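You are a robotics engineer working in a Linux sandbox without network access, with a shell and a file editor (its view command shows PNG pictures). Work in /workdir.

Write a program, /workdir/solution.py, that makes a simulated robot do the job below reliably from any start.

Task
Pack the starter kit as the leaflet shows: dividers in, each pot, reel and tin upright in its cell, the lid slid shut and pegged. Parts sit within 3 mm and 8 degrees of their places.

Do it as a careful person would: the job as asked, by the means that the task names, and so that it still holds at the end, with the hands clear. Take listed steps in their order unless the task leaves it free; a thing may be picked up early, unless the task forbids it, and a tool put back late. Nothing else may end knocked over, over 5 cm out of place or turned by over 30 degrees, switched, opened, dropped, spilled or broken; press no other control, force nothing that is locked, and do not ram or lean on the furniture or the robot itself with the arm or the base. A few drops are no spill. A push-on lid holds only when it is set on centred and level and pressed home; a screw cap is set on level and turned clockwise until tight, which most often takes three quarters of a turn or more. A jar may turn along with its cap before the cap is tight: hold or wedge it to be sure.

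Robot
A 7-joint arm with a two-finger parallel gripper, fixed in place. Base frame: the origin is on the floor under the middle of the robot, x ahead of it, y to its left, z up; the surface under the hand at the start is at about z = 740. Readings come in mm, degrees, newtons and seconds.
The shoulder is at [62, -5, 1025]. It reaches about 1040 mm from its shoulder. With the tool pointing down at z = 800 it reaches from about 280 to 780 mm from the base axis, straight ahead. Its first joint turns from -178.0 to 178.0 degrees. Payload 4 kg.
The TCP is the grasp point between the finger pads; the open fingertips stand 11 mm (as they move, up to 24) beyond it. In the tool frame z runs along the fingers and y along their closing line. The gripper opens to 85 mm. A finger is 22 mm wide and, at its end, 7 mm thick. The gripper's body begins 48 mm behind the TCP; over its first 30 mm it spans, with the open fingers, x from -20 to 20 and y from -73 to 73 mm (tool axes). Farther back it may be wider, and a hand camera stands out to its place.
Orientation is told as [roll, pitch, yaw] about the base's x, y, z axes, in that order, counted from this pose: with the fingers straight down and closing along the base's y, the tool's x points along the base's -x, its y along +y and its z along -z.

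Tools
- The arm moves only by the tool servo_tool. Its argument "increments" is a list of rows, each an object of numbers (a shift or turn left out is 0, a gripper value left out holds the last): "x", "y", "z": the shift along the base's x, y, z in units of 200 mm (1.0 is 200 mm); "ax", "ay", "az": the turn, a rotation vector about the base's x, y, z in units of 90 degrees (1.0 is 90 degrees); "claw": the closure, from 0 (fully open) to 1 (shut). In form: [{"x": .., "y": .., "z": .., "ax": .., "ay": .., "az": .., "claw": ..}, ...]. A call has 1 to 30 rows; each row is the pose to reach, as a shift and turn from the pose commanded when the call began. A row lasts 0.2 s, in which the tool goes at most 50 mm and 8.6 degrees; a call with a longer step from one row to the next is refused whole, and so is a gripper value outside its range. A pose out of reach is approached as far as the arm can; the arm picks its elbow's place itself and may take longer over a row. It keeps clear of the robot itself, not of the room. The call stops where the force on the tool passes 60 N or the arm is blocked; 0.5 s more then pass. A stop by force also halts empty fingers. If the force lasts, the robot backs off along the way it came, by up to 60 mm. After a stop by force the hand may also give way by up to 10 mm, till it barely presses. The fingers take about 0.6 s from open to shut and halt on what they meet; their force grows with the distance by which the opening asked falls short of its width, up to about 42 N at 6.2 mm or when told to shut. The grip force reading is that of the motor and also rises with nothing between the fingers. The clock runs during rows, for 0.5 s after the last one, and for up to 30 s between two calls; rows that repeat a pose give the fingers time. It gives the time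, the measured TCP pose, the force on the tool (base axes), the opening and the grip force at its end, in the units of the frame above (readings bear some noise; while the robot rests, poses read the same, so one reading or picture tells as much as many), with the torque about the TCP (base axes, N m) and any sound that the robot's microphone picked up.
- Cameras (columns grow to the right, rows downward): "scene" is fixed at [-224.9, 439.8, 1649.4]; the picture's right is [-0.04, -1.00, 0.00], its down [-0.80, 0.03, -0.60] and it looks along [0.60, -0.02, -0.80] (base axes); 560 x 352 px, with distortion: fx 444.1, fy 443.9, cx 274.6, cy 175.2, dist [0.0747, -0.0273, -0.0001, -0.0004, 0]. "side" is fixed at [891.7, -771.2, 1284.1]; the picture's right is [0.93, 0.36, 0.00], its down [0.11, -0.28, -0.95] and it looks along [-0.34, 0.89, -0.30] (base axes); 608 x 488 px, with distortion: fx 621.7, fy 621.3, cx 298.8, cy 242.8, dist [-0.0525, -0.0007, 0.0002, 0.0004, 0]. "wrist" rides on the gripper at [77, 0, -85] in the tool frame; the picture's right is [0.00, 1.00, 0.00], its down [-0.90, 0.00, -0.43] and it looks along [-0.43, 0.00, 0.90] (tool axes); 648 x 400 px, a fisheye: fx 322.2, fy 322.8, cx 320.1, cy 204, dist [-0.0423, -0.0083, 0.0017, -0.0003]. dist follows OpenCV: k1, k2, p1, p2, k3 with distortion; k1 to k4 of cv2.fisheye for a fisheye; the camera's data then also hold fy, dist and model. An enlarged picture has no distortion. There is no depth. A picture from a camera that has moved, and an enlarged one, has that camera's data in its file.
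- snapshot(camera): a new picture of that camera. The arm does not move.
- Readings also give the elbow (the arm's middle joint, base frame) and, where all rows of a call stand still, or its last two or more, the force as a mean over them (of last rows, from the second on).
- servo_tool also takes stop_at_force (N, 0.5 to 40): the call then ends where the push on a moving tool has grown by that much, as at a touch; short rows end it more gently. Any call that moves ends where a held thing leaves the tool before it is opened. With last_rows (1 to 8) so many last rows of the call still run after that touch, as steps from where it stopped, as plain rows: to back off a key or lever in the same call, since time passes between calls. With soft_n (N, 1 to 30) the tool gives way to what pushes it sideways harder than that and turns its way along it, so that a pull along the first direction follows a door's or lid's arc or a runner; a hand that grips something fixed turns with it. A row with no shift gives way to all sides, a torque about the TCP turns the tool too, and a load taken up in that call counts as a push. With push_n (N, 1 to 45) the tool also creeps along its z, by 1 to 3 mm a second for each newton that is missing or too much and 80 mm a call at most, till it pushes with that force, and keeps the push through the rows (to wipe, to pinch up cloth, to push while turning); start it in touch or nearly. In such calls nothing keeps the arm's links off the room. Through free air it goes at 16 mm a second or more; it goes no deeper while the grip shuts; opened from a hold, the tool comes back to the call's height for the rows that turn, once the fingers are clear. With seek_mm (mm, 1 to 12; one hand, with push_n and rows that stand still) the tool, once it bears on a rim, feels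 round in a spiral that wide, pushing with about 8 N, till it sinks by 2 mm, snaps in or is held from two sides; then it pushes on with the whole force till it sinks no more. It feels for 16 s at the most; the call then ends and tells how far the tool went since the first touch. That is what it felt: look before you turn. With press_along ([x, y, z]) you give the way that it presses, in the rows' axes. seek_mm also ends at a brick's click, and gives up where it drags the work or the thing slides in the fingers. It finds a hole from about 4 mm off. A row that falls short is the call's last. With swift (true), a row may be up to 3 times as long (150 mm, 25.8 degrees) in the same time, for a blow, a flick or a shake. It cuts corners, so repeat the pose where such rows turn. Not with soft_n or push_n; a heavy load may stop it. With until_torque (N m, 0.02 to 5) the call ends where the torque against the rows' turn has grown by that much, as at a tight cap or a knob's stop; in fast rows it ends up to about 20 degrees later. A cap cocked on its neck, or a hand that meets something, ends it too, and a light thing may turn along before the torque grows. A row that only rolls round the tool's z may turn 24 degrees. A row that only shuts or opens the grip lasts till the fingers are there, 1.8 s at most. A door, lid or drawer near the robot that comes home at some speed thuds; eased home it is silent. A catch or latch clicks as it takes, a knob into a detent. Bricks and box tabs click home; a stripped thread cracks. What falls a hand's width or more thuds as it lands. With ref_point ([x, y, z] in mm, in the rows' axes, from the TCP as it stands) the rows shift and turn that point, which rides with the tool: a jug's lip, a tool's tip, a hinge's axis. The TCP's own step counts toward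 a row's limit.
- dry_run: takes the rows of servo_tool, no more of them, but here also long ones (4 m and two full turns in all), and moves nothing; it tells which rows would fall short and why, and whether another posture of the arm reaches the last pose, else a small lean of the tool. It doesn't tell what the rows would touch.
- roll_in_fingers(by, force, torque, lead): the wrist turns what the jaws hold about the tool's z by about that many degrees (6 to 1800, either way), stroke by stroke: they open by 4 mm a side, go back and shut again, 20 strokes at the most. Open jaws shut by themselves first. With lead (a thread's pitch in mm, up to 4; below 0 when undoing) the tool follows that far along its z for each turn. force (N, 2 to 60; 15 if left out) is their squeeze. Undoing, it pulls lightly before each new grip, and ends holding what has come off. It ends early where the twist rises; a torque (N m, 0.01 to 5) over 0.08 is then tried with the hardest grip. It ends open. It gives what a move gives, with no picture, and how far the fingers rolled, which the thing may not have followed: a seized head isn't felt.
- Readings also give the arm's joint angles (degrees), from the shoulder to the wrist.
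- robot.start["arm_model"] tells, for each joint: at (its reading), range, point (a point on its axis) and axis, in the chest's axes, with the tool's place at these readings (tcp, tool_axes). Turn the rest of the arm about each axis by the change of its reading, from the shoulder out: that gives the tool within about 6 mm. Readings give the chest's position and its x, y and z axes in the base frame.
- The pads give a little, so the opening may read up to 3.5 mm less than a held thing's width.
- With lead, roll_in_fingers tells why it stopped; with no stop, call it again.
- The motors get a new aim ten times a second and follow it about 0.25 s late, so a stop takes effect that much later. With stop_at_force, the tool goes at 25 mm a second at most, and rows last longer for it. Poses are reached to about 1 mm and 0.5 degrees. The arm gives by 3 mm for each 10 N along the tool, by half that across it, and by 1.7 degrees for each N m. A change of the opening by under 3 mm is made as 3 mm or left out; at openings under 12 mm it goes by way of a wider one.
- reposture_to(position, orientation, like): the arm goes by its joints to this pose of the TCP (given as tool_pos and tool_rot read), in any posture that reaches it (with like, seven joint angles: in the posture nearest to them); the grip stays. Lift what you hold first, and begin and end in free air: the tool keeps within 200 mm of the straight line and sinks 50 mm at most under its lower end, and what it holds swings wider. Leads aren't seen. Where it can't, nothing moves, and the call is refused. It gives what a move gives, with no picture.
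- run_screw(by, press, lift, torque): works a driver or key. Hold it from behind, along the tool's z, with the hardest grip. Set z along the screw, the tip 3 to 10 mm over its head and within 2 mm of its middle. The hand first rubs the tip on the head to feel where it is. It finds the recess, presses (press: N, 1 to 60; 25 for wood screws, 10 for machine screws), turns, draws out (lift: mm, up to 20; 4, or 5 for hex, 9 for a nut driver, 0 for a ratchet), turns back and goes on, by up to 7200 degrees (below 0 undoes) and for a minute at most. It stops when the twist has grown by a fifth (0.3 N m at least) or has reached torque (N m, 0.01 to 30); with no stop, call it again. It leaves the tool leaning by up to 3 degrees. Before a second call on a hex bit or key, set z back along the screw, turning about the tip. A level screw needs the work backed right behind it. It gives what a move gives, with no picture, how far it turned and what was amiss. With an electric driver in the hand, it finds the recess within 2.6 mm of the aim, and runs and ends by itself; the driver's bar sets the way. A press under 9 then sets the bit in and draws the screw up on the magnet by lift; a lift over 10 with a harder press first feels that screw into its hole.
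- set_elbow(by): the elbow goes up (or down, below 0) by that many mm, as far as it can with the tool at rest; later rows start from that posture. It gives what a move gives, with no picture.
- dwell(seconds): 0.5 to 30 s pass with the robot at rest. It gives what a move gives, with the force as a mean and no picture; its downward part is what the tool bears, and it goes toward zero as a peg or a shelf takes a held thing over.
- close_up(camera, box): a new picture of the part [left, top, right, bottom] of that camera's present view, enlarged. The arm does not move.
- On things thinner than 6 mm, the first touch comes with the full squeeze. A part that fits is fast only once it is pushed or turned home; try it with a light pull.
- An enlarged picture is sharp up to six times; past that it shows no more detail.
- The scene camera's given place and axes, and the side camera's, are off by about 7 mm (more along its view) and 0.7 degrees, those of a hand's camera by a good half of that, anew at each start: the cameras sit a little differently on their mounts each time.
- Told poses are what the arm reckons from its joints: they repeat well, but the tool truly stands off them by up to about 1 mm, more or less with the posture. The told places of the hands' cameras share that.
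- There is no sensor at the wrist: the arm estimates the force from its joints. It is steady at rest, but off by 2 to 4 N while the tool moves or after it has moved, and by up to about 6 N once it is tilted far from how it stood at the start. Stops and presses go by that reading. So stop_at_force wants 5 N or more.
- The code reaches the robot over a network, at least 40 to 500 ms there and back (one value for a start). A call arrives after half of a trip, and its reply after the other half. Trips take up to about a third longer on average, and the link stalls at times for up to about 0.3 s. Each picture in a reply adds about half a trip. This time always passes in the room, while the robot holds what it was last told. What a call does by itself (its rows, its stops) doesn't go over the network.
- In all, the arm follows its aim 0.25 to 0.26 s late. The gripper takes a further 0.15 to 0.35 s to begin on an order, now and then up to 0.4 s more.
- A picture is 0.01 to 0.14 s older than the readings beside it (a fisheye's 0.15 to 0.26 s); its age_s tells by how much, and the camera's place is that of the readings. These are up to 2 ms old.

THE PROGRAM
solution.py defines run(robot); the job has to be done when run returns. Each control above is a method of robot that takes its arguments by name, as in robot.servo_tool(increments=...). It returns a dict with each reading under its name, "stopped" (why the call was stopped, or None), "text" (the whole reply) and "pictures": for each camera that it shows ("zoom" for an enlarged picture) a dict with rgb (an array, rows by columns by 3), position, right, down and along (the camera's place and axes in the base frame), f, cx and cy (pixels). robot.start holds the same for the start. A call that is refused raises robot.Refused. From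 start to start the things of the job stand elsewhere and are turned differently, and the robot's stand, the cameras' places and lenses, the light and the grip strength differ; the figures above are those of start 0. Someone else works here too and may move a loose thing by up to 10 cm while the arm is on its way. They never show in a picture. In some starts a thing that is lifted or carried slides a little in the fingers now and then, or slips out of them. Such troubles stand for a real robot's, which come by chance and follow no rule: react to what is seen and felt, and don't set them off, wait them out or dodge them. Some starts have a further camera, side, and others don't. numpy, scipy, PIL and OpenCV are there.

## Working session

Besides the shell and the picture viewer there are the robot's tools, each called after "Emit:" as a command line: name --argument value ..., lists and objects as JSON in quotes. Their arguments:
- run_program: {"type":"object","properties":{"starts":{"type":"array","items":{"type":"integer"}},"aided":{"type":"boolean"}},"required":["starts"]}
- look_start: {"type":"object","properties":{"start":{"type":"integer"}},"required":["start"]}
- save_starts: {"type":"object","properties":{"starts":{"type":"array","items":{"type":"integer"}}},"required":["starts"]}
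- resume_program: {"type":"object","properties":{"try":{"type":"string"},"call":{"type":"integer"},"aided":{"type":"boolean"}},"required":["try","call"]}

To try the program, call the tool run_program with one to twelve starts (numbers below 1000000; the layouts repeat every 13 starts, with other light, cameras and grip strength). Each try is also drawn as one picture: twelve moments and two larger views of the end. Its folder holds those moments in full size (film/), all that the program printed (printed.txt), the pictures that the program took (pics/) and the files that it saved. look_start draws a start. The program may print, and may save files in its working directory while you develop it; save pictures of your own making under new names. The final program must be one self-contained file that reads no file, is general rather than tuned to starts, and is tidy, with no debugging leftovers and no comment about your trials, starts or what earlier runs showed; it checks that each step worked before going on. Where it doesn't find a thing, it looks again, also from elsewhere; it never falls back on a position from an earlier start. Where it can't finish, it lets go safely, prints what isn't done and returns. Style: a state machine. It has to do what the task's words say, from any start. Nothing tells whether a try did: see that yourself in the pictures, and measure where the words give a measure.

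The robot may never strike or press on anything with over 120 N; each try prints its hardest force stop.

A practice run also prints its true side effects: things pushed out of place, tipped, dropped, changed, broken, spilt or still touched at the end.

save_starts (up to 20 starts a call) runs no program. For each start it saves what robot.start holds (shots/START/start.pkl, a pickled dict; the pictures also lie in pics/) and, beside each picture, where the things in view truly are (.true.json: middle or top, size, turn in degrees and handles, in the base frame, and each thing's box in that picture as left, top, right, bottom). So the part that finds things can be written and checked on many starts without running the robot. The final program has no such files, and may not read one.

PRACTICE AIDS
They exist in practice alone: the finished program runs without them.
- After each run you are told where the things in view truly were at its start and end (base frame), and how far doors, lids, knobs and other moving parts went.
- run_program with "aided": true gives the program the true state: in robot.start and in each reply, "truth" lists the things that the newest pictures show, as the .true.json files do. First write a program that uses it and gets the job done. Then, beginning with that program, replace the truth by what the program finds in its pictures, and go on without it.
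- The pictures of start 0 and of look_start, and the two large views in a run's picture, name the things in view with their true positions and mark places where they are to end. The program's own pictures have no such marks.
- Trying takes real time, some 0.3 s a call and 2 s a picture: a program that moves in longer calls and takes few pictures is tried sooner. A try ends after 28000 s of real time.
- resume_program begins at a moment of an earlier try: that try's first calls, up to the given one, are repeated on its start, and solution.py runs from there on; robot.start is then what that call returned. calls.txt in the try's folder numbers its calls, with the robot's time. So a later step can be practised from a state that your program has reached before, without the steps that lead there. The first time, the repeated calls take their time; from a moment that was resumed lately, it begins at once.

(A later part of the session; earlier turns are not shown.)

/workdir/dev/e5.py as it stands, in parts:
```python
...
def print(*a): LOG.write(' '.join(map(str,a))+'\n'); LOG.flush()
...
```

```bash
cd /workdir && ls -la . src dev runs shots | head -120 && cat src/a_head.py src/b_geom.py src/c_arm.py
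```

```text
.:
total 52
drwxr-xr-x  9 agent agent  4096 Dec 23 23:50 .
drwxr-xr-x 22 root  root   4096 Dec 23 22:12 ..
drwxr-xr-x  2 agent agent  4096 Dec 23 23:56 dev
-rw-r--r--  1 agent agent   650 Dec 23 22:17 mont.py
drwxr-xr-x  2 agent agent  4096 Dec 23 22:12 pics
drwxr-xr-x 18 agent agent  4096 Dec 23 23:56 runs
drwxr-xr-x 35 agent agent  4096 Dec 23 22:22 shots
-rw-r--r--  1 agent agent 11693 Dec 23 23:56 solution.py
drwxr-xr-x  2 agent agent  4096 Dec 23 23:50 src
drwxr-xr-x  3 agent agent  4096 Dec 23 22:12 start0
drwxr-xr-x  2 agent agent  4096 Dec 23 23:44 v

dev:
total 48
drwxr-xr-x 2 agent agent 4096 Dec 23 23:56 .
drwxr-xr-x 9 agent agent 4096 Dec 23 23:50 ..
-rw-r--r-- 1 agent agent 3185 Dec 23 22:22 base.py
-rw-r--r-- 1 agent agent  793 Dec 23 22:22 e1.py
-rw-r--r-- 1 agent agent 2421 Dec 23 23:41 e2.py
-rw-r--r-- 1 agent agent 1876 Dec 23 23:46 e3.py
-rw-r--r-- 1 agent agent 2884 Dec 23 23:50 e4.py
-rw-r--r-- 1 agent agent 3003 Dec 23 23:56 e5.py
-rw-r--r-- 1 agent agent 1610 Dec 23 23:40 g1.py
-rw-r--r-- 1 agent agent  593 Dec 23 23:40 g2.py
-rw-r--r-- 1 agent agent 1242 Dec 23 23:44 g3.py
-rw-r--r-- 1 agent agent 3100 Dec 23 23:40 vis0.py

runs:
total 72
drwxr-xr-x 18 agent agent 4096 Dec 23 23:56 .
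drwxr-xr-x  9 agent agent 4096 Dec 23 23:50 ..
drwxr-xr-x  4 agent agent 4096 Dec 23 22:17 002_start0
drwxr-xr-x  4 agent agent 4096 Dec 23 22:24 004_start5
drwxr-xr-x  4 agent agent 4096 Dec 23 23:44 005_start5
drwxr-xr-x  4 agent agent 4096 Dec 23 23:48 006_start5
drwxr-xr-x  4 agent agent 4096 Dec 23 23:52 007_start0
drwxr-xr-x  4 agent agent 4096 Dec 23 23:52 007_start11
drwxr-xr-x  4 agent agent 4096 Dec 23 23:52 007_start13
drwxr-xr-x  4 agent agent 4096 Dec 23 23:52 007_start2
drwxr-xr-x  4 agent agent 4096 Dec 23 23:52 007_start3
drwxr-xr-x  4 agent agent 4096 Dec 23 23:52 007_start5
drwxr-xr-x  4 agent agent 4096 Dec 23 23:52 007_start6
drwxr-xr-x  4 agent agent 4096 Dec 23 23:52 007_start7
drwxr-xr-x  4 agent agent 4096 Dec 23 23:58 008_start13
drwxr-xr-x  4 agent agent 4096 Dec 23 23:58 008_start2
drwxr-xr-x  4 agent agent 4096 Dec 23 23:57 008_start6
drwxr-xr-x  4 agent agent 4096 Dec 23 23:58 008_start7

shots:
total 140
drwxr-xr-x 35 agent agent 4096 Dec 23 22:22 .
drwxr-xr-x  9 agent agent 4096 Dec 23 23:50 ..
drwxr-xr-x  3 agent agent 4096 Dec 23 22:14 0
drwxr-xr-x  3 agent agent 4096 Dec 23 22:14 1
drwxr-xr-x  3 agent agent 4096 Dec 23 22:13 10
drwxr-xr-x  3 agent agent 4096 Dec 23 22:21 100
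drwxr-xr-x  3 agent agent 4096 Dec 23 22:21 101
drwxr-xr-x  3 agent agent 4096 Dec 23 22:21 102
drwxr-xr-x  3 agent agent 4096 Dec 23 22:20 103
drwxr-xr-x  3 agent agent 4096 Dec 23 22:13 11
drwxr-xr-x  3 agent agent 4096 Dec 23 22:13 12
drwxr-xr-x  3 agent agent 4096 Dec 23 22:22 13
drwxr-xr-x  3 agent agent 4096 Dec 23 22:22 14
drwxr-xr-x  3 agent agent 4096 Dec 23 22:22 15
drwxr-xr-x  3 agent agent 4096 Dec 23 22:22 16
drwxr-xr-x  3 agent agent 4096 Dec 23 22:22 17
drwxr-xr-x  3 agent agent 4096 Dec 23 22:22 18
drwxr-xr-x  3 agent agent 4096 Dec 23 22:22 19
drwxr-xr-x  3 agent agent 4096 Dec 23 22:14 2
drwxr-xr-x  3 agent agent 4096 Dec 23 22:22 20
drwxr-xr-x  3 agent agent 4096 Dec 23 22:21 21
drwxr-xr-x  3 agent agent 4096 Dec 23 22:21 22
drwxr-xr-x  3 agent agent 4096 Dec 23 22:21 23
drwxr-xr-x  3 agent agent 4096 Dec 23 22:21 24
drwxr-xr-x  3 agent agent 4096 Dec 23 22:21 25
drwxr-xr-x  3 agent agent 4096 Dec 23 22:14 3
drwxr-xr-x  3 agent agent 4096 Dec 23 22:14 4
drwxr-xr-x  3 agent agent 4096 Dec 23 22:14 5
drwxr-xr-x  3 agent agent 4096 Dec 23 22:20 5004
drwxr-xr-x  3 agent agent 4096 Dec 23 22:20 5005
drwxr-xr-x  3 agent agent 4096 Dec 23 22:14 6
drwxr-xr-x  3 agent agent 4096 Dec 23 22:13 7
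drwxr-xr-x  3 agent agent 4096 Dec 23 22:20 77006
drwxr-xr-x  3 agent agent 4096 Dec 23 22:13 8
drwxr-xr-x  3 agent agent 4096 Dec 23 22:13 9

src:
total 24
drwxr-xr-x 2 agent agent 4096 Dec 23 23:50 .
drwxr-xr-x 9 agent agent 4096 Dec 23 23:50 ..
-rw-r--r-- 1 agent agent  487 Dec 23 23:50 a_head.py
-rw-r--r-- 1 agent agent 2241 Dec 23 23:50 b_geom.py
-rw-r--r-- 1 agent agent 5962 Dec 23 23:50 c_arm.py
"""Packs the starter kit: dividers, pots, reels and tin, sliding lid and locking peg.

The job runs as a state machine (class Job). Everything is found with the hand camera,
by fitting edge models of the parts to its pictures. Lengths are in mm, angles in degrees.
"""
import itertools

import cv2
import numpy as np
from scipy.ndimage import gaussian_filter1d, maximum_filter
from scipy.optimize import least_squares, linear_sum_assignment
from scipy.spatial.transform import Rotation


# ---------------------------------------------------------------- geometry

X, Y, Z = np.eye(3)
FINGERS_DOWN = np.diag([-1.0, 1.0, -1.0])


class Trouble(Exception):
    """A step did not work as planned; the state machine looks again and tries anew."""


def turn(vector):
    """Rotation matrix of a rotation vector in degrees."""
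    return cv2.Rodrigues(np.radians(np.asarray(vector, float)))[0]


def turn_vector(matrix):
    return Rotation.from_matrix(matrix).as_rotvec(degrees=True)


def wrap(angle, period=360.0):
    return (angle + period / 2) % period - period / 2


def unit(v):
    return v / np.maximum(np.linalg.norm(v, axis=-1, keepdims=True), 1e-12)


def heading(v):
    return float(np.degrees(np.arctan2(v[1], v[0])))


def direction(angle):
    return np.array([np.cos(np.radians(angle)), np.sin(np.radians(angle)), 0.0])


def angle_between(a, b):
    return float(np.degrees(np.arccos(np.clip(unit(a) @ unit(b), -1, 1))))


def swing(a, b):
    """The smallest rotation that takes direction a to direction b."""
    return turn(unit(np.cross(a, b)) * angle_between(a, b))


class Pose:
    """A place p and axes R. pose @ pose chains frames, pose(points) maps points out of the frame."""

    def __init__(self, p=(0, 0, 0), R=np.eye(3)):
        self.p, self.R = np.array(p, float), np.array(R, float)

    def __matmul__(self, other):
        return Pose(self(other.p), self.R @ other.R)

    def __call__(self, points):
        return np.asarray(points, float) @ self.R.T + self.p

    def inv(self):
        return Pose(-self.R.T @ self.p, self.R.T)

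    def shifted(self, by):
        return Pose(self.p + by, self.R)

    def raised(self, by):
        return self.shifted(by * Z)

    def at_height(self, z):
        return self.raised(z - self.p[2])

    def nudged(self, six):
        """Shifted and turned along its own axes."""
        return self @ Pose(six[:3], turn(six[3:6]))

    @property
    def yaw(self):
        return heading(self.R[:, 0])


def level(p, yaw=0.0):
    return Pose(p, turn(yaw * Z))


def hand_axes(yaw, tilt=0.0):
    """Fingers down, turned by yaw, then tilted about their closing line (above 0 lifts the camera)."""
    return turn(yaw * Z) @ turn(tilt * Y) @ FINGERS_DOWN


# ---------------------------------------------------------------- the arm

UPPER_ARM, FOREARM, WRIST_TO_TCP = 421.0, 314.0, 310.0
FULL_OPENING = 85.0


def tip_length(opening):
    """How far the fingertips stand beyond the TCP."""
    return float(np.sqrt(57.2 ** 2 - (opening / 2 - 5.5) ** 2) - 32.7)


class Arm:
    """Moves the arm by servo_tool and keeps its last readings."""

    def __init__(self, robot):
        self.robot = robot
        model = robot.start["arm_model"]
        self.shoulder = np.array(robot.start["chest position"]) + [*model["point"][0][:2], 0.0]
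        self.read(robot.start)
        self.aim = self.pose

    def read(self, reply):
        axes = Rotation.from_euler("xyz", reply["tool_rot"], degrees=True).as_matrix()
        self.pose = Pose(reply["tool_pos"], axes @ FINGERS_DOWN)
        self.joints = np.array(reply["joint angles"])
        self.width = reply["width"]
        self.force = np.array(reply["force"])
        self.stopped = reply["stopped"]

    def azimuth(self, p):
        return heading(p - self.shoulder)

    def radius(self, p):
        return float(np.hypot(*(p - self.shoulder)[:2]))

    def around(self, radius, azimuth, z):
        return np.array([*(self.shoulder + radius * direction(azimuth))[:2], z])

    def posture(self, pose):
        """Shoulder-to-wrist distance, wrist bend and last joint's angle, with the elbow up."""
        along = pose.R[:, 2]
        span = pose.p - WRIST_TO_TCP * along - self.shoulder
        reach = np.linalg.norm(span)
        cosine = (UPPER_ARM ** 2 + reach ** 2 - FOREARM ** 2) / (2 * UPPER_ARM * reach)
        lift = np.degrees(np.arccos(np.clip(cosine, -1, 1)))
        elbow = UPPER_ARM * turn(lift * unit(np.cross(span, Z))) @ unit(span)
        hinge = unit(np.cross(along, span - elbow))
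        spin = np.degrees(np.arctan2(np.cross(pose.R[:, 1], hinge) @ along, pose.R[:, 1] @ hinge))
        return reach, angle_between(span - elbow, along), spin

    def reaches(self, pose, most=722.0):
        reach, bend, spin = self.posture(pose)
        return 270 < reach < most and 12 < bend < 110 and abs(spin) < 158

    def route(self, start, goal, polar=False):
        """The way from start to goal as a function of 0..1; the last joint keeps off its stop."""
        leans = [turn_vector(swing(-Z, pose.R[:, 2])) for pose in (start, goal)]
        yaws = [heading((turn(-lean) @ pose.R @ FINGERS_DOWN)[:, 0])
                for lean, pose in zip(leans, (start, goal))]
        sweep = wrap(self.azimuth(goal.p) - self.azimuth(start.p))
        expected = self.posture(goal)[2] - self.posture(start)[2] + sweep
        twist = wrap(yaws[1] - yaws[0])
        if abs(twist) > 20:
            twist = expected + wrap(twist - expected)

        def pose_at(s):
            p = start.p + s * (goal.p - start.p)
            if polar:
                p = self.around((1 - s) * self.radius(start.p) + s * self.radius(goal.p),
                                self.azimuth(start.p) + s * sweep, p[2])
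            return Pose(p, turn((1 - s) * leans[0] + s * leans[1]) @ hand_axes(yaws[0] + s * twist))
        return pose_at

    def steps(self, start, goal, step, polar=False):
        """Poses from start to goal, at most step apart, eased in and out on longer ways."""
        pose_at = self.route(start, goal, polar)
        probes = [pose_at(s) for s in np.linspace(0, 1, 9)]
        rows = 8 * max(max(np.linalg.norm(b.p - a.p) / step,
                           np.linalg.norm(turn_vector(b.R @ a.R.T)) / min(7.5, step))
                       for a, b in zip(probes, probes[1:]))
        weights = np.ones(int(rows) + 1)
        if step > 10 and rows > 1:
            weights = np.r_[0.4, weights, 0.4]
        return [pose_at(s) for s in np.cumsum(weights) / weights.sum()]

    def follow(self, poses, opening=None, **options):
        """Runs through the poses. True if it was not stopped."""
        for chunk in np.array_split(np.arange(len(poses)), (len(poses) + 29) // 30):
            rows = []
            for index in chunk:
                shift = (poses[index].p - self.aim.p) / 200
                twist = turn_vector(poses[index].R @ self.aim.R.T) / 90
                rows.append(dict(zip(("x", "y", "z", "ax", "ay", "az"), map(float, [*shift, *twist]))))
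                if opening is not None:
                    rows[-1]["claw"] = float(np.clip(1 - opening / FULL_OPENING, 0, 1))
            self.read(self.robot.servo_tool(increments=rows, **options))
            if self.stopped:
                self.aim = self.pose
                return False
            self.aim = poses[chunk[-1]]
        return True

    def line(self, *goals, step=30.0, **options):
        """Goes through the goals in straight lines. True if it was not stopped."""
        poses = [self.aim]
        for goal in goals:
            poses += self.steps(poses[-1], goal, step)
        return self.follow(poses[1:], **options)

    def settle(self):
        """In free air the arm stands close to its aim: keeps the remembered aim from drifting."""
        miss = self.pose.p - self.aim.p
        twist = turn_vector(self.pose.R @ self.aim.R.T)
        share = 1.0 if np.linalg.norm(miss) > 2.5 or np.linalg.norm(twist) > 1.5 else 0.25
        self.aim = Pose(self.aim.p + share * miss, turn(share * twist) @ self.aim.R)

    def open_to(self, opening):
        self.follow([self.aim], opening=opening)

    def raise_elbow(self):
        self.read(self.robot.set_elbow(by=300))

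    def unwind(self, pose):
        """Goes to the pose by its joints, ending with the elbow up and the last joint mid-range."""
        angles = Rotation.from_matrix(pose.R @ FINGERS_DOWN).as_euler("xyz", degrees=True)
        like = [self.azimuth(pose.p), 20.0, 0.0, 80.0, 0.0, 70.0, float(self.posture(pose)[2])]
        self.read(self.robot.reposture_to(position=pose.p.tolist(), orientation=angles.tolist(), like=like))
        self.aim = pose
        self.settle()
```

```bash
cd /workdir && cat dev/base.py dev/vis0.py dev/g1.py dev/e5.py mont.py
```

```text
import numpy as np, cv2, pickle, time
from scipy.spatial.transform import Rotation as Rot
R0=np.diag([-1.,1.,-1.])
def rz(a): return Rot.from_euler('z',a,degrees=True).as_matrix()
def ry(a): return Rot.from_euler('y',a,degrees=True).as_matrix()
def rx(a): return Rot.from_euler('x',a,degrees=True).as_matrix()
def down(yaw,tilt=0): return rz(yaw)@ry(tilt)@R0
def rpy(R): return Rot.from_matrix(R@R0).as_euler('xyz',degrees=True)
class Arm:
    def __init__(s,robot):
        s.robot=robot; s.take(robot.start); s.log=[]
    def take(s,r):
        if 'tool_pos' in r:
            s.p=np.array(r['tool_pos'],float); s.R=Rot.from_euler('xyz',r['tool_rot'],degrees=True).as_matrix()@R0
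            s.q=np.array(r['joint angles']); s.w=r['width']; s.f=np.array(r['force']); s.r=r
        return r
    def move(s,p=None,R=None,step=40,astep=7.5,claw=None,hold=0,**kw):
        p=s.p if p is None else np.array(p,float); R=s.R if R is None else R
        while True:
            d=p-s.p; rv=Rot.from_matrix(R@s.R.T).as_rotvec(degrees=True)
            n=max(1,int(np.ceil(max(np.linalg.norm(d)/step,np.linalg.norm(rv)/astep))))
            m=min(n,30-hold); rows=[]
            for i in list(range(1,m+1))+[m]*hold:
                t=i/n; row=dict(zip(('x','y','z','ax','ay','az'),map(float,np.r_[d*t/200,rv*t/90])))
                if claw is not None: row['claw']=claw
                rows.append(row)
            r=s.take(s.robot.servo_tool(increments=rows,**kw))
            if m==n or r['stopped']: return r
    def grip(s,c):
        return s.take(s.robot.servo_tool(increments=[{'claw':float(c)}]))
    def posture(s,p,R,like=None):
        kw={} if like is None else {'like':[float(v) for v in like]}
        return s.take(s.robot.reposture_to(position=[float(v) for v in p],orientation=[float(v) for v in rpy(R)],**kw))
    def rec(s,tag,pic):
        s.log.append(dict(tag=tag,pic=pic,p=s.p.copy(),R=s.R.copy(),q=s.q.copy(),w=s.w)); return pic
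    def snap(s,cam='wrist',tag=''):
        return s.rec(tag,s.robot.snapshot(camera=cam)['pictures'][cam])
    def zoom(s,box,cam='wrist',tag=''):
        return s.rec(tag,s.robot.close_up(camera=cam,box=[int(b) for b in box])['pictures']['zoom'])
    def save(s,name='log.pkl'): pickle.dump(s.log,open(name,'wb'))
    def show(s,t=''):
        print(t,s.r['time_s'],s.p,np.round(rpy(s.R),1),'q',s.q,'w',s.w,'f',s.f,s.r['stopped'])
def project(pic,P):
    P=np.atleast_2d(P)-pic['position']
    x,y,z=P@pic['right'],P@pic['down'],P@pic['along']
    if pic.get('model')=='fisheye':
        r=np.hypot(x,y)+1e-9; th=np.arctan2(r,z); k=pic['dist']
        td=th*(1+k[0]*th**2+k[1]*th**4+k[2]*th**6+k[3]*th**8); u,v=x/r*td,y/r*td
    else:
        u,v=x/z,y/z
        if pic.get('model')=='radial':
            k=pic['dist']; r2=u*u+v*v; g=1+k[0]*r2+k[1]*r2**2+k[4]*r2**3
            u,v=u*g+2*k[2]*u*v+k[3]*(r2+2*u*u),v*g+k[2]*(r2+2*v*v)+2*k[3]*u*v
    return np.c_[pic['cx']+pic['f']*u,pic['cy']+pic.get('fy',pic['f'])*v]
def boxaround(pic,P,half):
    u,v=project(pic,P)[0]; H,W=pic['rgb'].shape[:2]
    return [max(0,u-half),max(0,v-half),min(W,u+half),min(H,v+half)]
def truth(r,name): return [t for t in r['truth'] if t['name']==name]
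import numpy as np, cv2, pickle
from scipy.spatial.transform import Rotation as Rot
from scipy.optimize import least_squares
from scipy.ndimage import gaussian_filter1d
exec(open('/workdir/dev/base.py').read())
def corrected(pic,cal):
    A=np.c_[pic['right'],pic['down'],pic['along']]
    u,_,vt=np.linalg.svd(A);A=u@vt
    B=A@Rot.from_rotvec(np.radians(cal[3:6])).as_matrix()
    q=dict(pic); q['position']=pic['position']+A@cal[:3]; q['right'],q['down'],q['along']=B.T
    return q
def ray(pic,uv):
    uv=np.atleast_2d(uv).astype(float)
    u=(uv[:,0]-pic['cx'])/pic['f']; v=(uv[:,1]-pic['cy'])/pic.get('fy',pic['f'])
    if pic.get('model')=='fisheye':
        td=np.hypot(u,v)+1e-12; th=td.copy(); k=pic['dist']
        for _ in range(10): th=td/(1+k[0]*th**2+k[1]*th**4+k[2]*th**6+k[3]*th**8)
        d=np.c_[u/td*np.sin(th),v/td*np.sin(th),np.cos(th)]
    else: d=np.c_[u,v,np.ones(len(u))]
    d=d@np.array([pic['right'],pic['down'],pic['along']]); return d/np.linalg.norm(d,axis=1)[:,None]
def ortho(pic,o,ex,ey,xr,yr,res):
    xs=np.arange(xr[0],xr[1],res); ys=np.arange(yr[1],yr[0],-res)
    X,Y=np.meshgrid(xs,ys); P=o+X.reshape(-1,1)*ex+Y.reshape(-1,1)*ey
    uv=project(pic,P).astype(np.float32).reshape(*X.shape,2)
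    return cv2.remap(pic['rgb'],uv[...,0],uv[...,1],cv2.INTER_CUBIC)
def grid(im,xr,yr,res,step=10,gain=1.0):
    im=np.clip(255*(im/255.*gain)**0.8,0,255).astype(np.uint8)[:,:,::-1].copy()
    for x in np.arange(np.ceil(xr[0]/step)*step,xr[1],step):
        u=int(round((x-xr[0])/res)); cv2.line(im,(u,0),(u,8),(255,255,0),1); cv2.putText(im,'%g'%x,(u-8,20),0,0.35,(255,255,0),1)
        for y in np.arange(np.ceil(yr[0]/step)*step,yr[1],step):
            v=int(round((yr[1]-y)/res)); im[max(v-1,0):v+1,max(u-1,0):u+1]=(255,255,0)
    for y in np.arange(np.ceil(yr[0]/step)*step,yr[1],step):
        v=int(round((yr[1]-y)/res)); cv2.line(im,(0,v),(8,v),(255,255,0),1); cv2.putText(im,'%g'%y,(10,v+4),0,0.35,(255,255,0),1)
    return im
def chan(pic,kind):
    key='_'+kind
    if key not in pic:
        f=pic['rgb'].astype(np.float32)+8
        pic[key]={'wood':lambda:np.log(f[...,0]/f[...,1])*3,'lum':lambda:np.log(f.sum(2))}[kind]()
    return pic[key]
def search(pic,cpic,P,D,kind,pol,r):
    # P points, D edge dirs (3d); normal = D rotated; pol sign along normal (left to right of D in image)
    uv=project(cpic,P); t=project(cpic,P+D*0.5)-uv; t/=np.linalg.norm(t,axis=1)[:,None]; n=np.c_[-t[:,1],t[:,0]]
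    s=np.arange(-r-2,r+2.01,0.5); a=np.arange(-2,2.1,1)
    G=uv[:,None,None]+s[None,:,None,None]*n[:,None,None]+a[None,None,:,None]*t[:,None,None]
    G=G.astype(np.float32).reshape(len(P),-1,2)
    v=cv2.remap(chan(pic,kind),G[...,0],G[...,1],cv2.INTER_LINEAR,borderValue=float('nan')).reshape(len(P),len(s),-1).mean(2)
    g=gaussian_filter1d(v,1.5,axis=1,order=1)*2
    g=np.abs(g) if pol==0 else g*pol
    ok=np.isfinite(g).all(1); g=np.nan_to_num(g)
    k=g[:,4:-4].argmax(1)+4; i=np.arange(len(P)); a,b,c=g[i,k-1],g[i,k],g[i,k+1]
    ok&=(b>=a)&(b>=c)&(b>0.03)
    off=s[k]+0.25*(a-c)/np.minimum(a-2*b+c,-1e-9)
    return uv+off[:,None]*n,n,ok,b
exec(open('/workdir/dev/vis0.py').read())
L=pickle.load(open('runs/004_start5/log.pkl','rb'))
V=[l['pic'] for l in L if l['pic'].get('model') is None and l['pic']['rgb'].shape[0]==648]
V+=[l['pic'] for l in L if l['pic'].get('model')=='fisheye']
# params: cal6, x,y,yaw, W, L, H
def segs(x):
    hw,hl,H=x[9:12]
    return [((-hl+3,hw,H),(hl-3,hw,H),-1),((-hl+3,-hw,H),(hl-3,-hw,H),1),((-hl,-hw+3,H),(-hl,hw-3,H),-1)]
def pts(x,k,n=30):
    a,b,pol=segs(x)[k]; a=np.array(a);b=np.array(b); R=rz(x[8])
    P=(a+np.linspace(0,1,n)[:,None]*(b-a))@R.T+[x[6],x[7],740]; return P,R@(b-a)/np.linalg.norm(b-a),pol
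x=np.r_[np.zeros(6),463,376,-44,61,121.5,63]
for r in [25,12,6,3,2]:
    obs=[]
    for vi,p in enumerate(V):
        cp=corrected(p,x[:6]); cl=rz(-x[8])@(cp['position']-[x[6],x[7],740])
        for k in range(3):
            if k==0 and cl[1]>55 or k==1 and cl[1]<-55 or k==2 and cl[0]<-115: continue
            P,D,pol=pts(x,k); uv,n,ok,b=search(p,cp,P,D[None],'wood',-pol,r)
            ok&=((P-cp['position'])@cp['along']>20)&(b>0.1)
            if ok.sum()>3: obs.append((vi,k,uv,n,ok))
    def res(x):
        cps=[corrected(p,x[:6]) for p in V]
        return np.concatenate([((project(cps[vi],pts(x,k)[0])-uv)*n).sum(1)[ok] for vi,k,uv,n,ok in obs]+[[(x[10]-121.5)*10,(x[11]-63)*3]])
    s=least_squares(res,x,loss='soft_l1',f_scale=0.5); x=s.x
    print(r,np.round(x,2),len(s.fun),np.median(np.abs(s.fun)))
cps=[corrected(p,x[:6]) for p in V]
for vi,k,uv,n,ok in obs: print((vi,k),ok.sum(),np.round(np.median(((project(cps[vi],pts(x,k)[0])-uv)*n).sum(1)[ok]),2),end='; ')
np.save('v/x5.npy',x)
np.set_printoptions(suppress=True,precision=1,linewidth=200)
class Spy:
    def __init__(s,robot): s.r=robot; s.start=robot.start; s.Refused=robot.Refused; s.truth=robot.start['truth']; s.last=None
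    def __getattr__(s,n):
        def f(**k):
            r=getattr(s.r,n)(**k); s.truth=r.get('truth',s.truth); s.last=r; return r
        return f
LOG=open('log.txt','w')
def print(*a): LOG.write(' '.join(map(str,a))+'\n'); LOG.flush()
def run(robot):
    robot=Spy(robot); a=Arm(robot); out=[]
    T0=[dict(t) for t in robot.truth]
    def cur(i): return robot.truth[i]
    def moved(skip):
        return
        for i,(t,u) in enumerate(zip(T0,robot.truth)):
            if i!=skip and np.linalg.norm(np.subtract(t['centre'],u['centre']))>4:
                print('MOVED',robot.last['time_s'],t['name'],t['centre'],u['centre'],t['yaw'],u['yaw'],'hand',a.pose.p); T0[i]=dict(u)
    p=a.around(450,a.azimuth(a.pose.p),1000); a.unwind(Pose(p,hand_axes(a.azimuth(p)-180)))
    box=np.array(T0[0]['centre'])
    todo=[i for i,t in enumerate(T0) if t['name']=='short divider'][:2]+[i for i,t in enumerate(T0) if t['size'][0]==38 and a.radius(np.array(t['centre']))<700][:5]
    for i in todo:
        for k in range(2):
            t=cur(i); c=np.array(t['centre']); div=t['size'][0]>50; w=4 if div else 38
            best=None
            for yaw in ([t['yaw'],t['yaw']+180] if div else np.arange(0,360,15.)):
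                G=Pose([c[0],c[1],t['foot_top_z'][1]-(18.5 if div else 30)+tip_length(w)],hand_axes(yaw))
                if not a.reaches(G): continue
                cl=min(np.hypot(*(np.array(u['centre'])-G([0,s*35,0]))[:2])-(60 if u['name']=='kit box' else 0) for j,u in enumerate(robot.truth) if j!=i for s in(-1,1))
                if best is None or cl>best[0]: best=(cl,G)
            G=best[1]
            a.follow(a.steps(a.aim,G.at_height(900),45,True),opening=w+14); moved(-1)
            a.line(G.raised(35 if div else 42)); moved(-1)
            if np.linalg.norm(np.array(cur(i)['centre'])-c)<3: break
            a.line(G.at_height(900))
        a.line(G,step=10); moved(-1); a.open_to(0)
        def rel():
            u=cur(i); return '%s t%d y%d w%.1f'%(a.pose.inv()(u['centre']).round(0),u['tilt'],wrap(u['yaw']-a.pose.yaw),a.width), a.pose.inv()(u['centre']),u['tilt']
        s0,r0,t0=rel(); log=[]
        B=Pose([box[0],box[1],870],G.R)
        for nm,P in [('lift',G.raised(30)),('up',G.at_height(870)),('carry',B),('low',B.at_height(858)),('back',G.at_height(870)),('down',G.raised(20))]:
            a.line(P); s,r,tt=rel(); moved(i)
            if np.linalg.norm(r-r0)>1.9 or abs(tt-t0)>1 or a.stopped: log.append('%s@%.0f %s %s'%(nm,robot.last['time_s'],s,(a.stopped or '')[:16])); r0=r;t0=tt
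            if a.width<w-3.6: log.append('LOST '+str([cur(i)[k] for k in ('centre','yaw','tilt')])); break
        print(t['name'],s0,log)
        if a.width>w-3.6: a.line(G,step=4,stop_at_force=8)
        a.open_to(w+10); a.line(a.aim.at_height(880)); T0[i]=dict(cur(i))
import sys,cv2,numpy as np
# usage: mont.py out cols scale files...
out=sys.argv[1];cols=int(sys.argv[2]);sc=float(sys.argv[3]);fs=sys.argv[4:]
ims=[cv2.imread(f) for f in fs]
ims=[cv2.resize(i,None,fx=sc,fy=sc,interpolation=cv2.INTER_CUBIC if sc>1 else cv2.INTER_AREA) for i in ims]
H=max(i.shape[0] for i in ims);W=max(i.shape[1] for i in ims)
rows=(len(ims)+cols-1)//cols
M=np.zeros((rows*H,cols*W,3),np.uint8)
for k,i in enumerate(ims):
    i=i.copy();cv2.putText(i,'/'.join(fs[k].split('/')[-3:]).replace('pics/','')[-28:],(3,12),0,0.4,(0,0,255),1)
    M[(k//cols)*H:(k//cols)*H+i.shape[0],(k%cols)*W:(k%cols)*W+i.shape[1]]=i
cv2.imwrite(out,M)
```

View /workdir/start0/pics/000_scene.png

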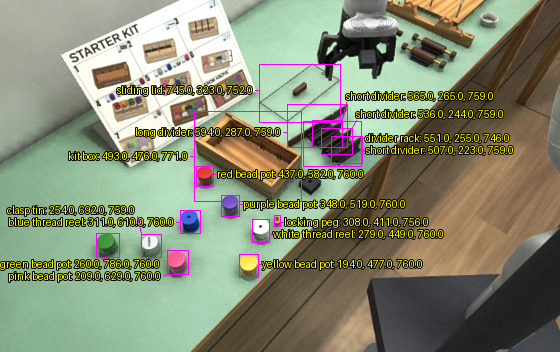

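View /workdir/start0/pics/000_wrist.png

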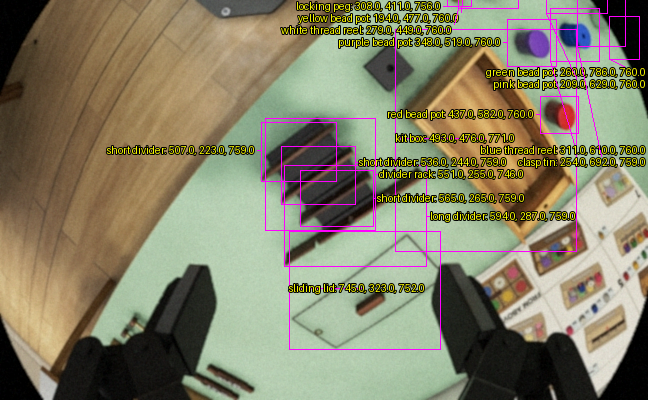

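```bash
cd /workdir && python - <<'E'
import json,glob,pickle,numpy as np
for k in range(13):
    fs=glob.glob(f'shots/{k}/pics/*.true.json')
    seen={}
    for f in fs:
        for t in json.load(open(f)) if isinstance(json.load(open(f)),list) else json.load(open(f)).get('things',[]):
            seen[(t['name'],tuple(t['centre']))]=t
    s=pickle.load(open(f'shots/{k}/start.pkl','rb'))
    print(k,np.round(s['tool_pos']),'; '.join('%s %d,%d y%d'%(n[:9],c[0],c[1],t['yaw']) for (n,c),t in seen.items()))
print(list(seen.values())[0])
E
```

```text
0 [ 483.  249. 1034.] kit box 493,476 y50; long divi 594,287 y-54; short div 507,223 y-54; short div 536,244 y-54; short div 565,265 y-54; red bead  437,582 y-34; yellow be 194,477 y-61; green bea 260,786 y-126; purple be 348,519 y90; pink bead 209,629 y-156; white thr 279,449 y38; blue thre 311,610 y-22; clasp tin 254,692 y-173; sliding l 745,323 y-46; locking p 308,411 y-111; divider r 551,255 y-54
1 [ 166.  391. 1101.] kit box 596,362 y-14; long divi 744,141 y-51; short div 660,73 y-51; short div 688,96 y-51; short div 716,118 y-51; red bead  263,672 y154; yellow be 368,322 y-42; green bea 469,486 y157; purple be 396,589 y-107; pink bead 273,470 y-94; white thr 361,764 y138; blue thre 325,514 y68; clasp tin 409,456 y-117; sliding l 917,192 y165; locking p 776,10 y116
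2 [ 255.  362. 1035.] kit box 504,472 y-52; long divi 711,220 y-48; short div 630,148 y-48; short div 657,172 y-48; short div 684,196 y-48; red bead  446,715 y54; yellow be 299,469 y-113; green bea 512,682 y170; purple be 369,406 y104; pink bead 206,655 y-150; white thr 253,577 y140; blue thre 311,758 y-70; clasp tin 314,607 y30; sliding l 799,337 y137; locking p 568,328 y-136; peg block 481,325 y-45
3 [ 431.  159. 1098.] kit box 437,300 y135; long divi 586,110 y-73; short div 482,79 y-73; short div 517,89 y-73; short div 551,100 y-73; red bead  142,395 y-45; yellow be 598,385 y55; green bea 97,622 y61; purple be 264,490 y-39; pink bead 223,401 y128; white thr 290,554 y-20; blue thre 455,520 y49; clasp tin 257,325 y48; sliding l 784,154 y125; locking p 646,325 y-54; peg block 410,184 y-45
4 [ 478.  229. 1007.] kit box 503,519 y-51; long divi 617,284 y-54; short div 530,220 y-54; short div 559,242 y-54; short div 588,263 y-54; red bead  277,612 y44; yellow be 449,400 y140; green bea 163,616 y-176; purple be 247,850 y-100; pink bead 312,659 y148; white thr 246,745 y-119; blue thre 400,714 y97; clasp tin 318,395 y166; sliding l 720,351 y138; locking p 269,514 y-16; divider r 574,252 y-54
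5 [ 454.   75. 1044.] kit box 463,376 y-44; long divi 655,149 y-27; short div 606,52 y-27; short div 623,84 y-27; short div 639,116 y-27; red bead  354,317 y62; yellow be 93,534 y-5; green bea 162,573 y152; purple be 527,487 y-47; pink bead 227,445 y23; white thr 248,537 y37; blue thre 397,638 y-27; clasp tin 490,556 y-12; sliding l 799,229 y-44; locking p 583,482 y-159; peg block 445,219 y-45
6 [ 420.  221. 1086.] kit box 462,365 y129; long divi 653,177 y-42; short div 580,97 y-42; short div 604,123 y-42; short div 628,150 y-42; red bead  283,652 y-124; yellow be 345,606 y116; green bea 240,421 y21; purple be 247,548 y87; pink bead 596,389 y63; white thr 166,659 y31; blue thre 307,326 y159; clasp tin 195,489 y86; sliding l 770,227 y-50; locking p 397,528 y80; peg block 410,255 y-45
7 [ 95. 426. 994.] kit box 416,370 y-45; long divi 632,110 y-47; short div 553,37 y-47; short div 579,61 y-47; short div 605,86 y-47; red bead  284,310 y7; yellow be 117,648 y10; green bea 160,592 y-143; purple be 266,747 y-42; pink bead 327,527 y-132; white thr 256,493 y-98; blue thre 437,518 y-11; clasp tin 207,383 y-115; sliding l 854,237 y98; locking p 502,175 y75; peg block 375,219 y-45
8 [ 155.  433. 1013.] kit box 423,307 y45; long divi 704,77 y-30; short div 650,-16 y-30; short div 668,15 y-30; short div 686,46 y-30; red bead  464,587 y-116; yellow be 392,566 y-140; green bea 477,683 y-41; purple be 567,508 y-1; pink bead 595,282 y22; white thr 258,521 y-145; blue thre 414,473 y-39; clasp tin 503,486 y-46; sliding l 872,141 y-48; locking p 521,112 y-114
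9 [ 424.  178. 1059.] kit box 419,424 y43; long divi 744,128 y-51; short div 659,60 y-51; short div 687,83 y-51; short div 715,105 y-51; red bead  305,472 y108; yellow be 353,640 y83; green bea 224,500 y-19; purple be 329,568 y175; pink bead 222,586 y48; white thr 258,692 y52; blue thre 495,587 y-157; clasp tin 443,658 y-167; sliding l 756,282 y-40; locking p 571,219 y-65; peg block 481,255 y-45
10 [ 428.  169. 1080.] kit box 616,183 y113; long divi 728,-95 y-47; short div 650,-169 y-47; short div 676,-145 y-47; short div 702,-120 y-47; red bead  420,87 y-164; yellow be 277,359 y-117; green bea 388,351 y-148; purple be 473,353 y45; pink bead 360,289 y-68; white thr 295,231 y101; blue thre 600,547 y-28; clasp tin 546,477 y62; sliding l 827,-40 y-40; locking p 605,-24 y-147; peg block 516,7 y-45
11 [140. 438. 999.] kit box 495,374 y-52; long divi 654,140 y-40; short div 584,58 y-40; short div 607,85 y-40; short div 630,113 y-40; red bead  357,296 y-118; yellow be 236,438 y-54; green bea 212,505 y-115; purple be 300,382 y-63; pink bead 189,617 y-56; white thr 397,555 y-125; blue thre 485,548 y-136; clasp tin 285,611 y-77; sliding l 846,208 y-112; locking p 330,520 y139; peg block 445,219 y-45
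12 [ 460.   -2. 1032.] kit box 538,285 y-40; long divi 729,52 y-25; short div 683,-46 y-25; short div 698,-13 y-25; short div 714,20 y-25; red bead  314,398 y126; yellow be 470,586 y-48; green bea 315,503 y169; purple be 414,540 y-106; pink bead 480,665 y71; white thr 549,512 y-75; blue thre 374,451 y-78; clasp tin 307,301 y126; sliding l 954,156 y149; locking p 571,451 y141; peg block 516,148 y-45
{'name': 'kit box', 'centre': [538.0, 285.0, 771.0], 'size': [243.0, 122.0, 63.0], 'yaw': -40.0, 'tilt': 0, 'foot_top_z': [740.0, 803.0], 'box': [197, 150, 275, 230]}
```

```bash
cd /workdir && ls runs/005_start5/pics/*.png runs/004_start5/pics/*.png | xargs -n1 basename | tr '\n' ' '; python - <<'E'
import pickle,numpy as np
for r in ['004','005']:
    L=pickle.load(open(f'runs/{r}_start5/log.pkl','rb'))
    for i,l in enumerate(L): print(r,i,l['tag'],l['pic']['rgb'].shape,l['pic'].get('model'),round(l['pic']['f']),l['p'],l['w'])
E
```

```text
000_scene.png 000_side.png 000_wrist.png 003_wrist.png 004_scene.png 005_zoom.png 006_side.png 007_zoom.png 010_wrist.png 011_zoom.png 015_wrist.png 017_zoom.png 021_wrist.png 022_zoom.png 026_wrist.png 027_zoom.png 030_wrist.png 031_zoom.png 035_wrist.png 036_zoom.png 040_wrist.png 041_zoom.png 045_wrist.png 046_zoom.png 050_wrist.png 051_zoom.png 054_wrist.png 055_zoom.png 059_wrist.png 060_zoom.png 000_scene.png 000_side.png 000_wrist.png 049_side.png 052_zoom.png 053_wrist.png 055_zoom.png 056_wrist.png 059_zoom.png 060_wrist.png 062_zoom.png 063_wrist.png 067_zoom.png 068_zoom.png 074_wrist.png 075_zoom.png 080_wrist.png 081_zoom.png 086_wrist.png 087_zoom.png 092_wrist.png 093_zoom.png 098_wrist.png 099_zoom.png 104_wrist.png 105_zoom.png 110_wrist.png 111_zoom.png 116_wrist.png 117_zoom.png 122_wrist.png 123_zoom.png 127_wrist.png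 129_zoom.png 133_wrist.png 134_zoom.png 139_wrist.png 140_zoom.png 004 0  (400, 648, 3) fisheye 322 [463.1 376.3 999.7] 85.2
004 1  (352, 560, 3) radial 337 [463.1 376.3 999.7] 85.2
004 2  (350, 560, 3) None 799 [463.1 376.3 999.7] 85.2
004 3  (488, 608, 3) radial 467 [463.1 376.3 999.7] 85.2
004 4  (486, 608, 3) None 1493 [463.1 376.3 999.7] 85.2
004 5  (400, 648, 3) fisheye 322 [462.5 375.9 930. ] 85.2
004 6 (0, 0, 930, -90) (648, 648, 3) None 543 [462.5 375.9 930. ] 85.2
004 7  (400, 648, 3) fisheye 322 [462.5 376.2 930.6] 85.2
004 8 (0, 0, 930, 0) (648, 648, 3) None 543 [462.5 376.2 930.6] 85.2
004 9  (400, 648, 3) fisheye 322 [462.5 376.1 930. ] 85.2
004 10 (0, 0, 930, -90) (648, 648, 3) None 543 [462.5 376.1 930. ] 85.2
004 11  (400, 648, 3) fisheye 322 [463.2 375.7 929.4] 85.2
004 12 (0, 0, 930, -180) (648, 648, 3) None 543 [463.2 375.7 929.4] 85.2
004 13  (400, 648, 3) fisheye 322 [462.2 376.4 860. ] 85.2
004 14 (0, 0, 860, -180) (648, 648, 3) None 543 [462.2 376.4 860. ] 85.2
004 15  (400, 648, 3) fisheye 322 [463.4 376.  859.9] 85.2
004 16 (0, 0, 860, -90) (648, 648, 3) None 543 [463.4 376.  859.9] 85.2
004 17  (400, 648, 3) fisheye 322 [462.8 375.5 859. ] 85.2
004 18 (0, 0, 860, 0) (648, 648, 3) None 543 [462.8 375.5 859. ] 85.2
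004 19  (400, 648, 3) fisheye 322 [527.9 313.8 830.2] 85.2
004 20 (90, 0, 830, 0) (648, 648, 3) None 543 [527.9 313.8 830.2] 85.2
004 21  (400, 648, 3) fisheye 322 [428.9 407.6 830.5] 85.2
004 22 (-90, 0, 830, -180) (648, 648, 3) None 543 [428.9 407.6 830.5] 85.2
004 23  (400, 648, 3) fisheye 322 [428.8 407.6 830.5] 85.2
004 24 (90, 0, 830, -90) (648, 648, 3) None 543 [428.8 407.6 830.5] 85.2
004 25  (400, 648, 3) fisheye 322 [428.8 407.6 830.5] 85.2
004 26 (90, 0, 830, -180) (648, 648, 3) None 543 [428.8 407.6 830.5] 85.2
005 0  (488, 608, 3) radial 467 [ 560.   100.5 1079.6] 85.2
005 1 fing0 (486, 608, 3) None 2499 [ 560.2  100.  1079.7] 85.2
005 2 fing0 (400, 648, 3) fisheye 322 [ 560.2  100.  1079.7] 85.2
005 3 fing0.55 (486, 608, 3) None 2499 [ 560.2  100.  1079.7] 38.8
005 4 fing0.55 (400, 648, 3) fisheye 322 [ 560.2  100.  1079.7] 38.8
005 5 fing0.8 (486, 608, 3) None 2499 [ 560.2  100.  1079.7] 16.8
005 6 fing0.8 (400, 648, 3) fisheye 322 [ 560.2  100.  1079.7] 16.8
005 7 fing1 (486, 608, 3) None 2499 [ 560.2  100.1 1079.7] 0.0
005 8 fing1 (400, 648, 3) fisheye 322 [ 560.2  100.1 1079.7] 0.0
005 9 fingside (486, 608, 3) None 2501 [ 559.8  101.  1079.3] 38.0
005 10 fingside (486, 608, 3) None 1591 [ 559.8  101.  1079.3] 38.0
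005 11 short divider (400, 648, 3) fisheye 322 [621.7  84.9 829.9] 85.2
005 12 short divider (648, 648, 3) None 862 [621.7  84.9 829.9] 85.2
005 13 short divider (400, 648, 3) fisheye 322 [622.9  83.8 829.8] 85.2
005 14 short divider (648, 648, 3) None 859 [622.9  83.8 829.8] 85.2
005 15 long divider (400, 648, 3) fisheye 322 [655.4 148.5 830.5] 85.2
005 16 long divider (648, 648, 3) None 631 [655.4 148.5 830.5] 85.2
005 17 peg block (400, 648, 3) fisheye 322 [445.4 218.9 809.4] 85.2
005 18 peg block (648, 648, 3) None 1683 [445.4 218.9 809.4] 85.2
005 19 sliding lid (400, 648, 3) fisheye 322 [712.6 202.7 880.6] 85.2
005 20 sliding lid (648, 648, 3) None 442 [712.6 202.7 880.6] 85.2
005 21 sliding lid (400, 648, 3) fisheye 322 [712.9 202.7 879.8] 85.2
005 22 sliding lid (648, 648, 3) None 256 [712.9 202.7 879.8] 85.2
005 23 locking peg (400, 648, 3) fisheye 322 [583.5 481.3 808.9] 85.2
005 24 locking peg (648, 648, 3) None 2417 [583.5 481.3 808.9] 85.2
005 25 locking peg (400, 648, 3) fisheye 322 [583.7 481.7 809.5] 85.2
005 26 locking peg (648, 648, 3) None 2417 [583.7 481.7 809.5] 85.2
005 27 purple bead pot (400, 648, 3) fisheye 322 [526.6 487.1 809.1] 85.2
005 28 purple bead pot (648, 648, 3) None 1223 [526.6 487.1 809.1] 85.2
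005 29 clasp tin (400, 648, 3) fisheye 322 [490.5 556.1 809.7] 85.2
005 30 clasp tin (648, 648, 3) None 1224 [490.5 556.1 809.7] 85.2
005 31 blue thread reel (400, 648, 3) fisheye 322 [396.9 637.9 810.3] 85.2
005 32 blue thread reel (648, 648, 3) None 1225 [396.9 637.9 810.3] 85.2
005 33 white thread reel (400, 648, 3) fisheye 322 [247.6 537.  809.5] 85.2
005 34 white thread reel (648, 648, 3) None 1223 [247.6 537.  809.5] 85.2
```

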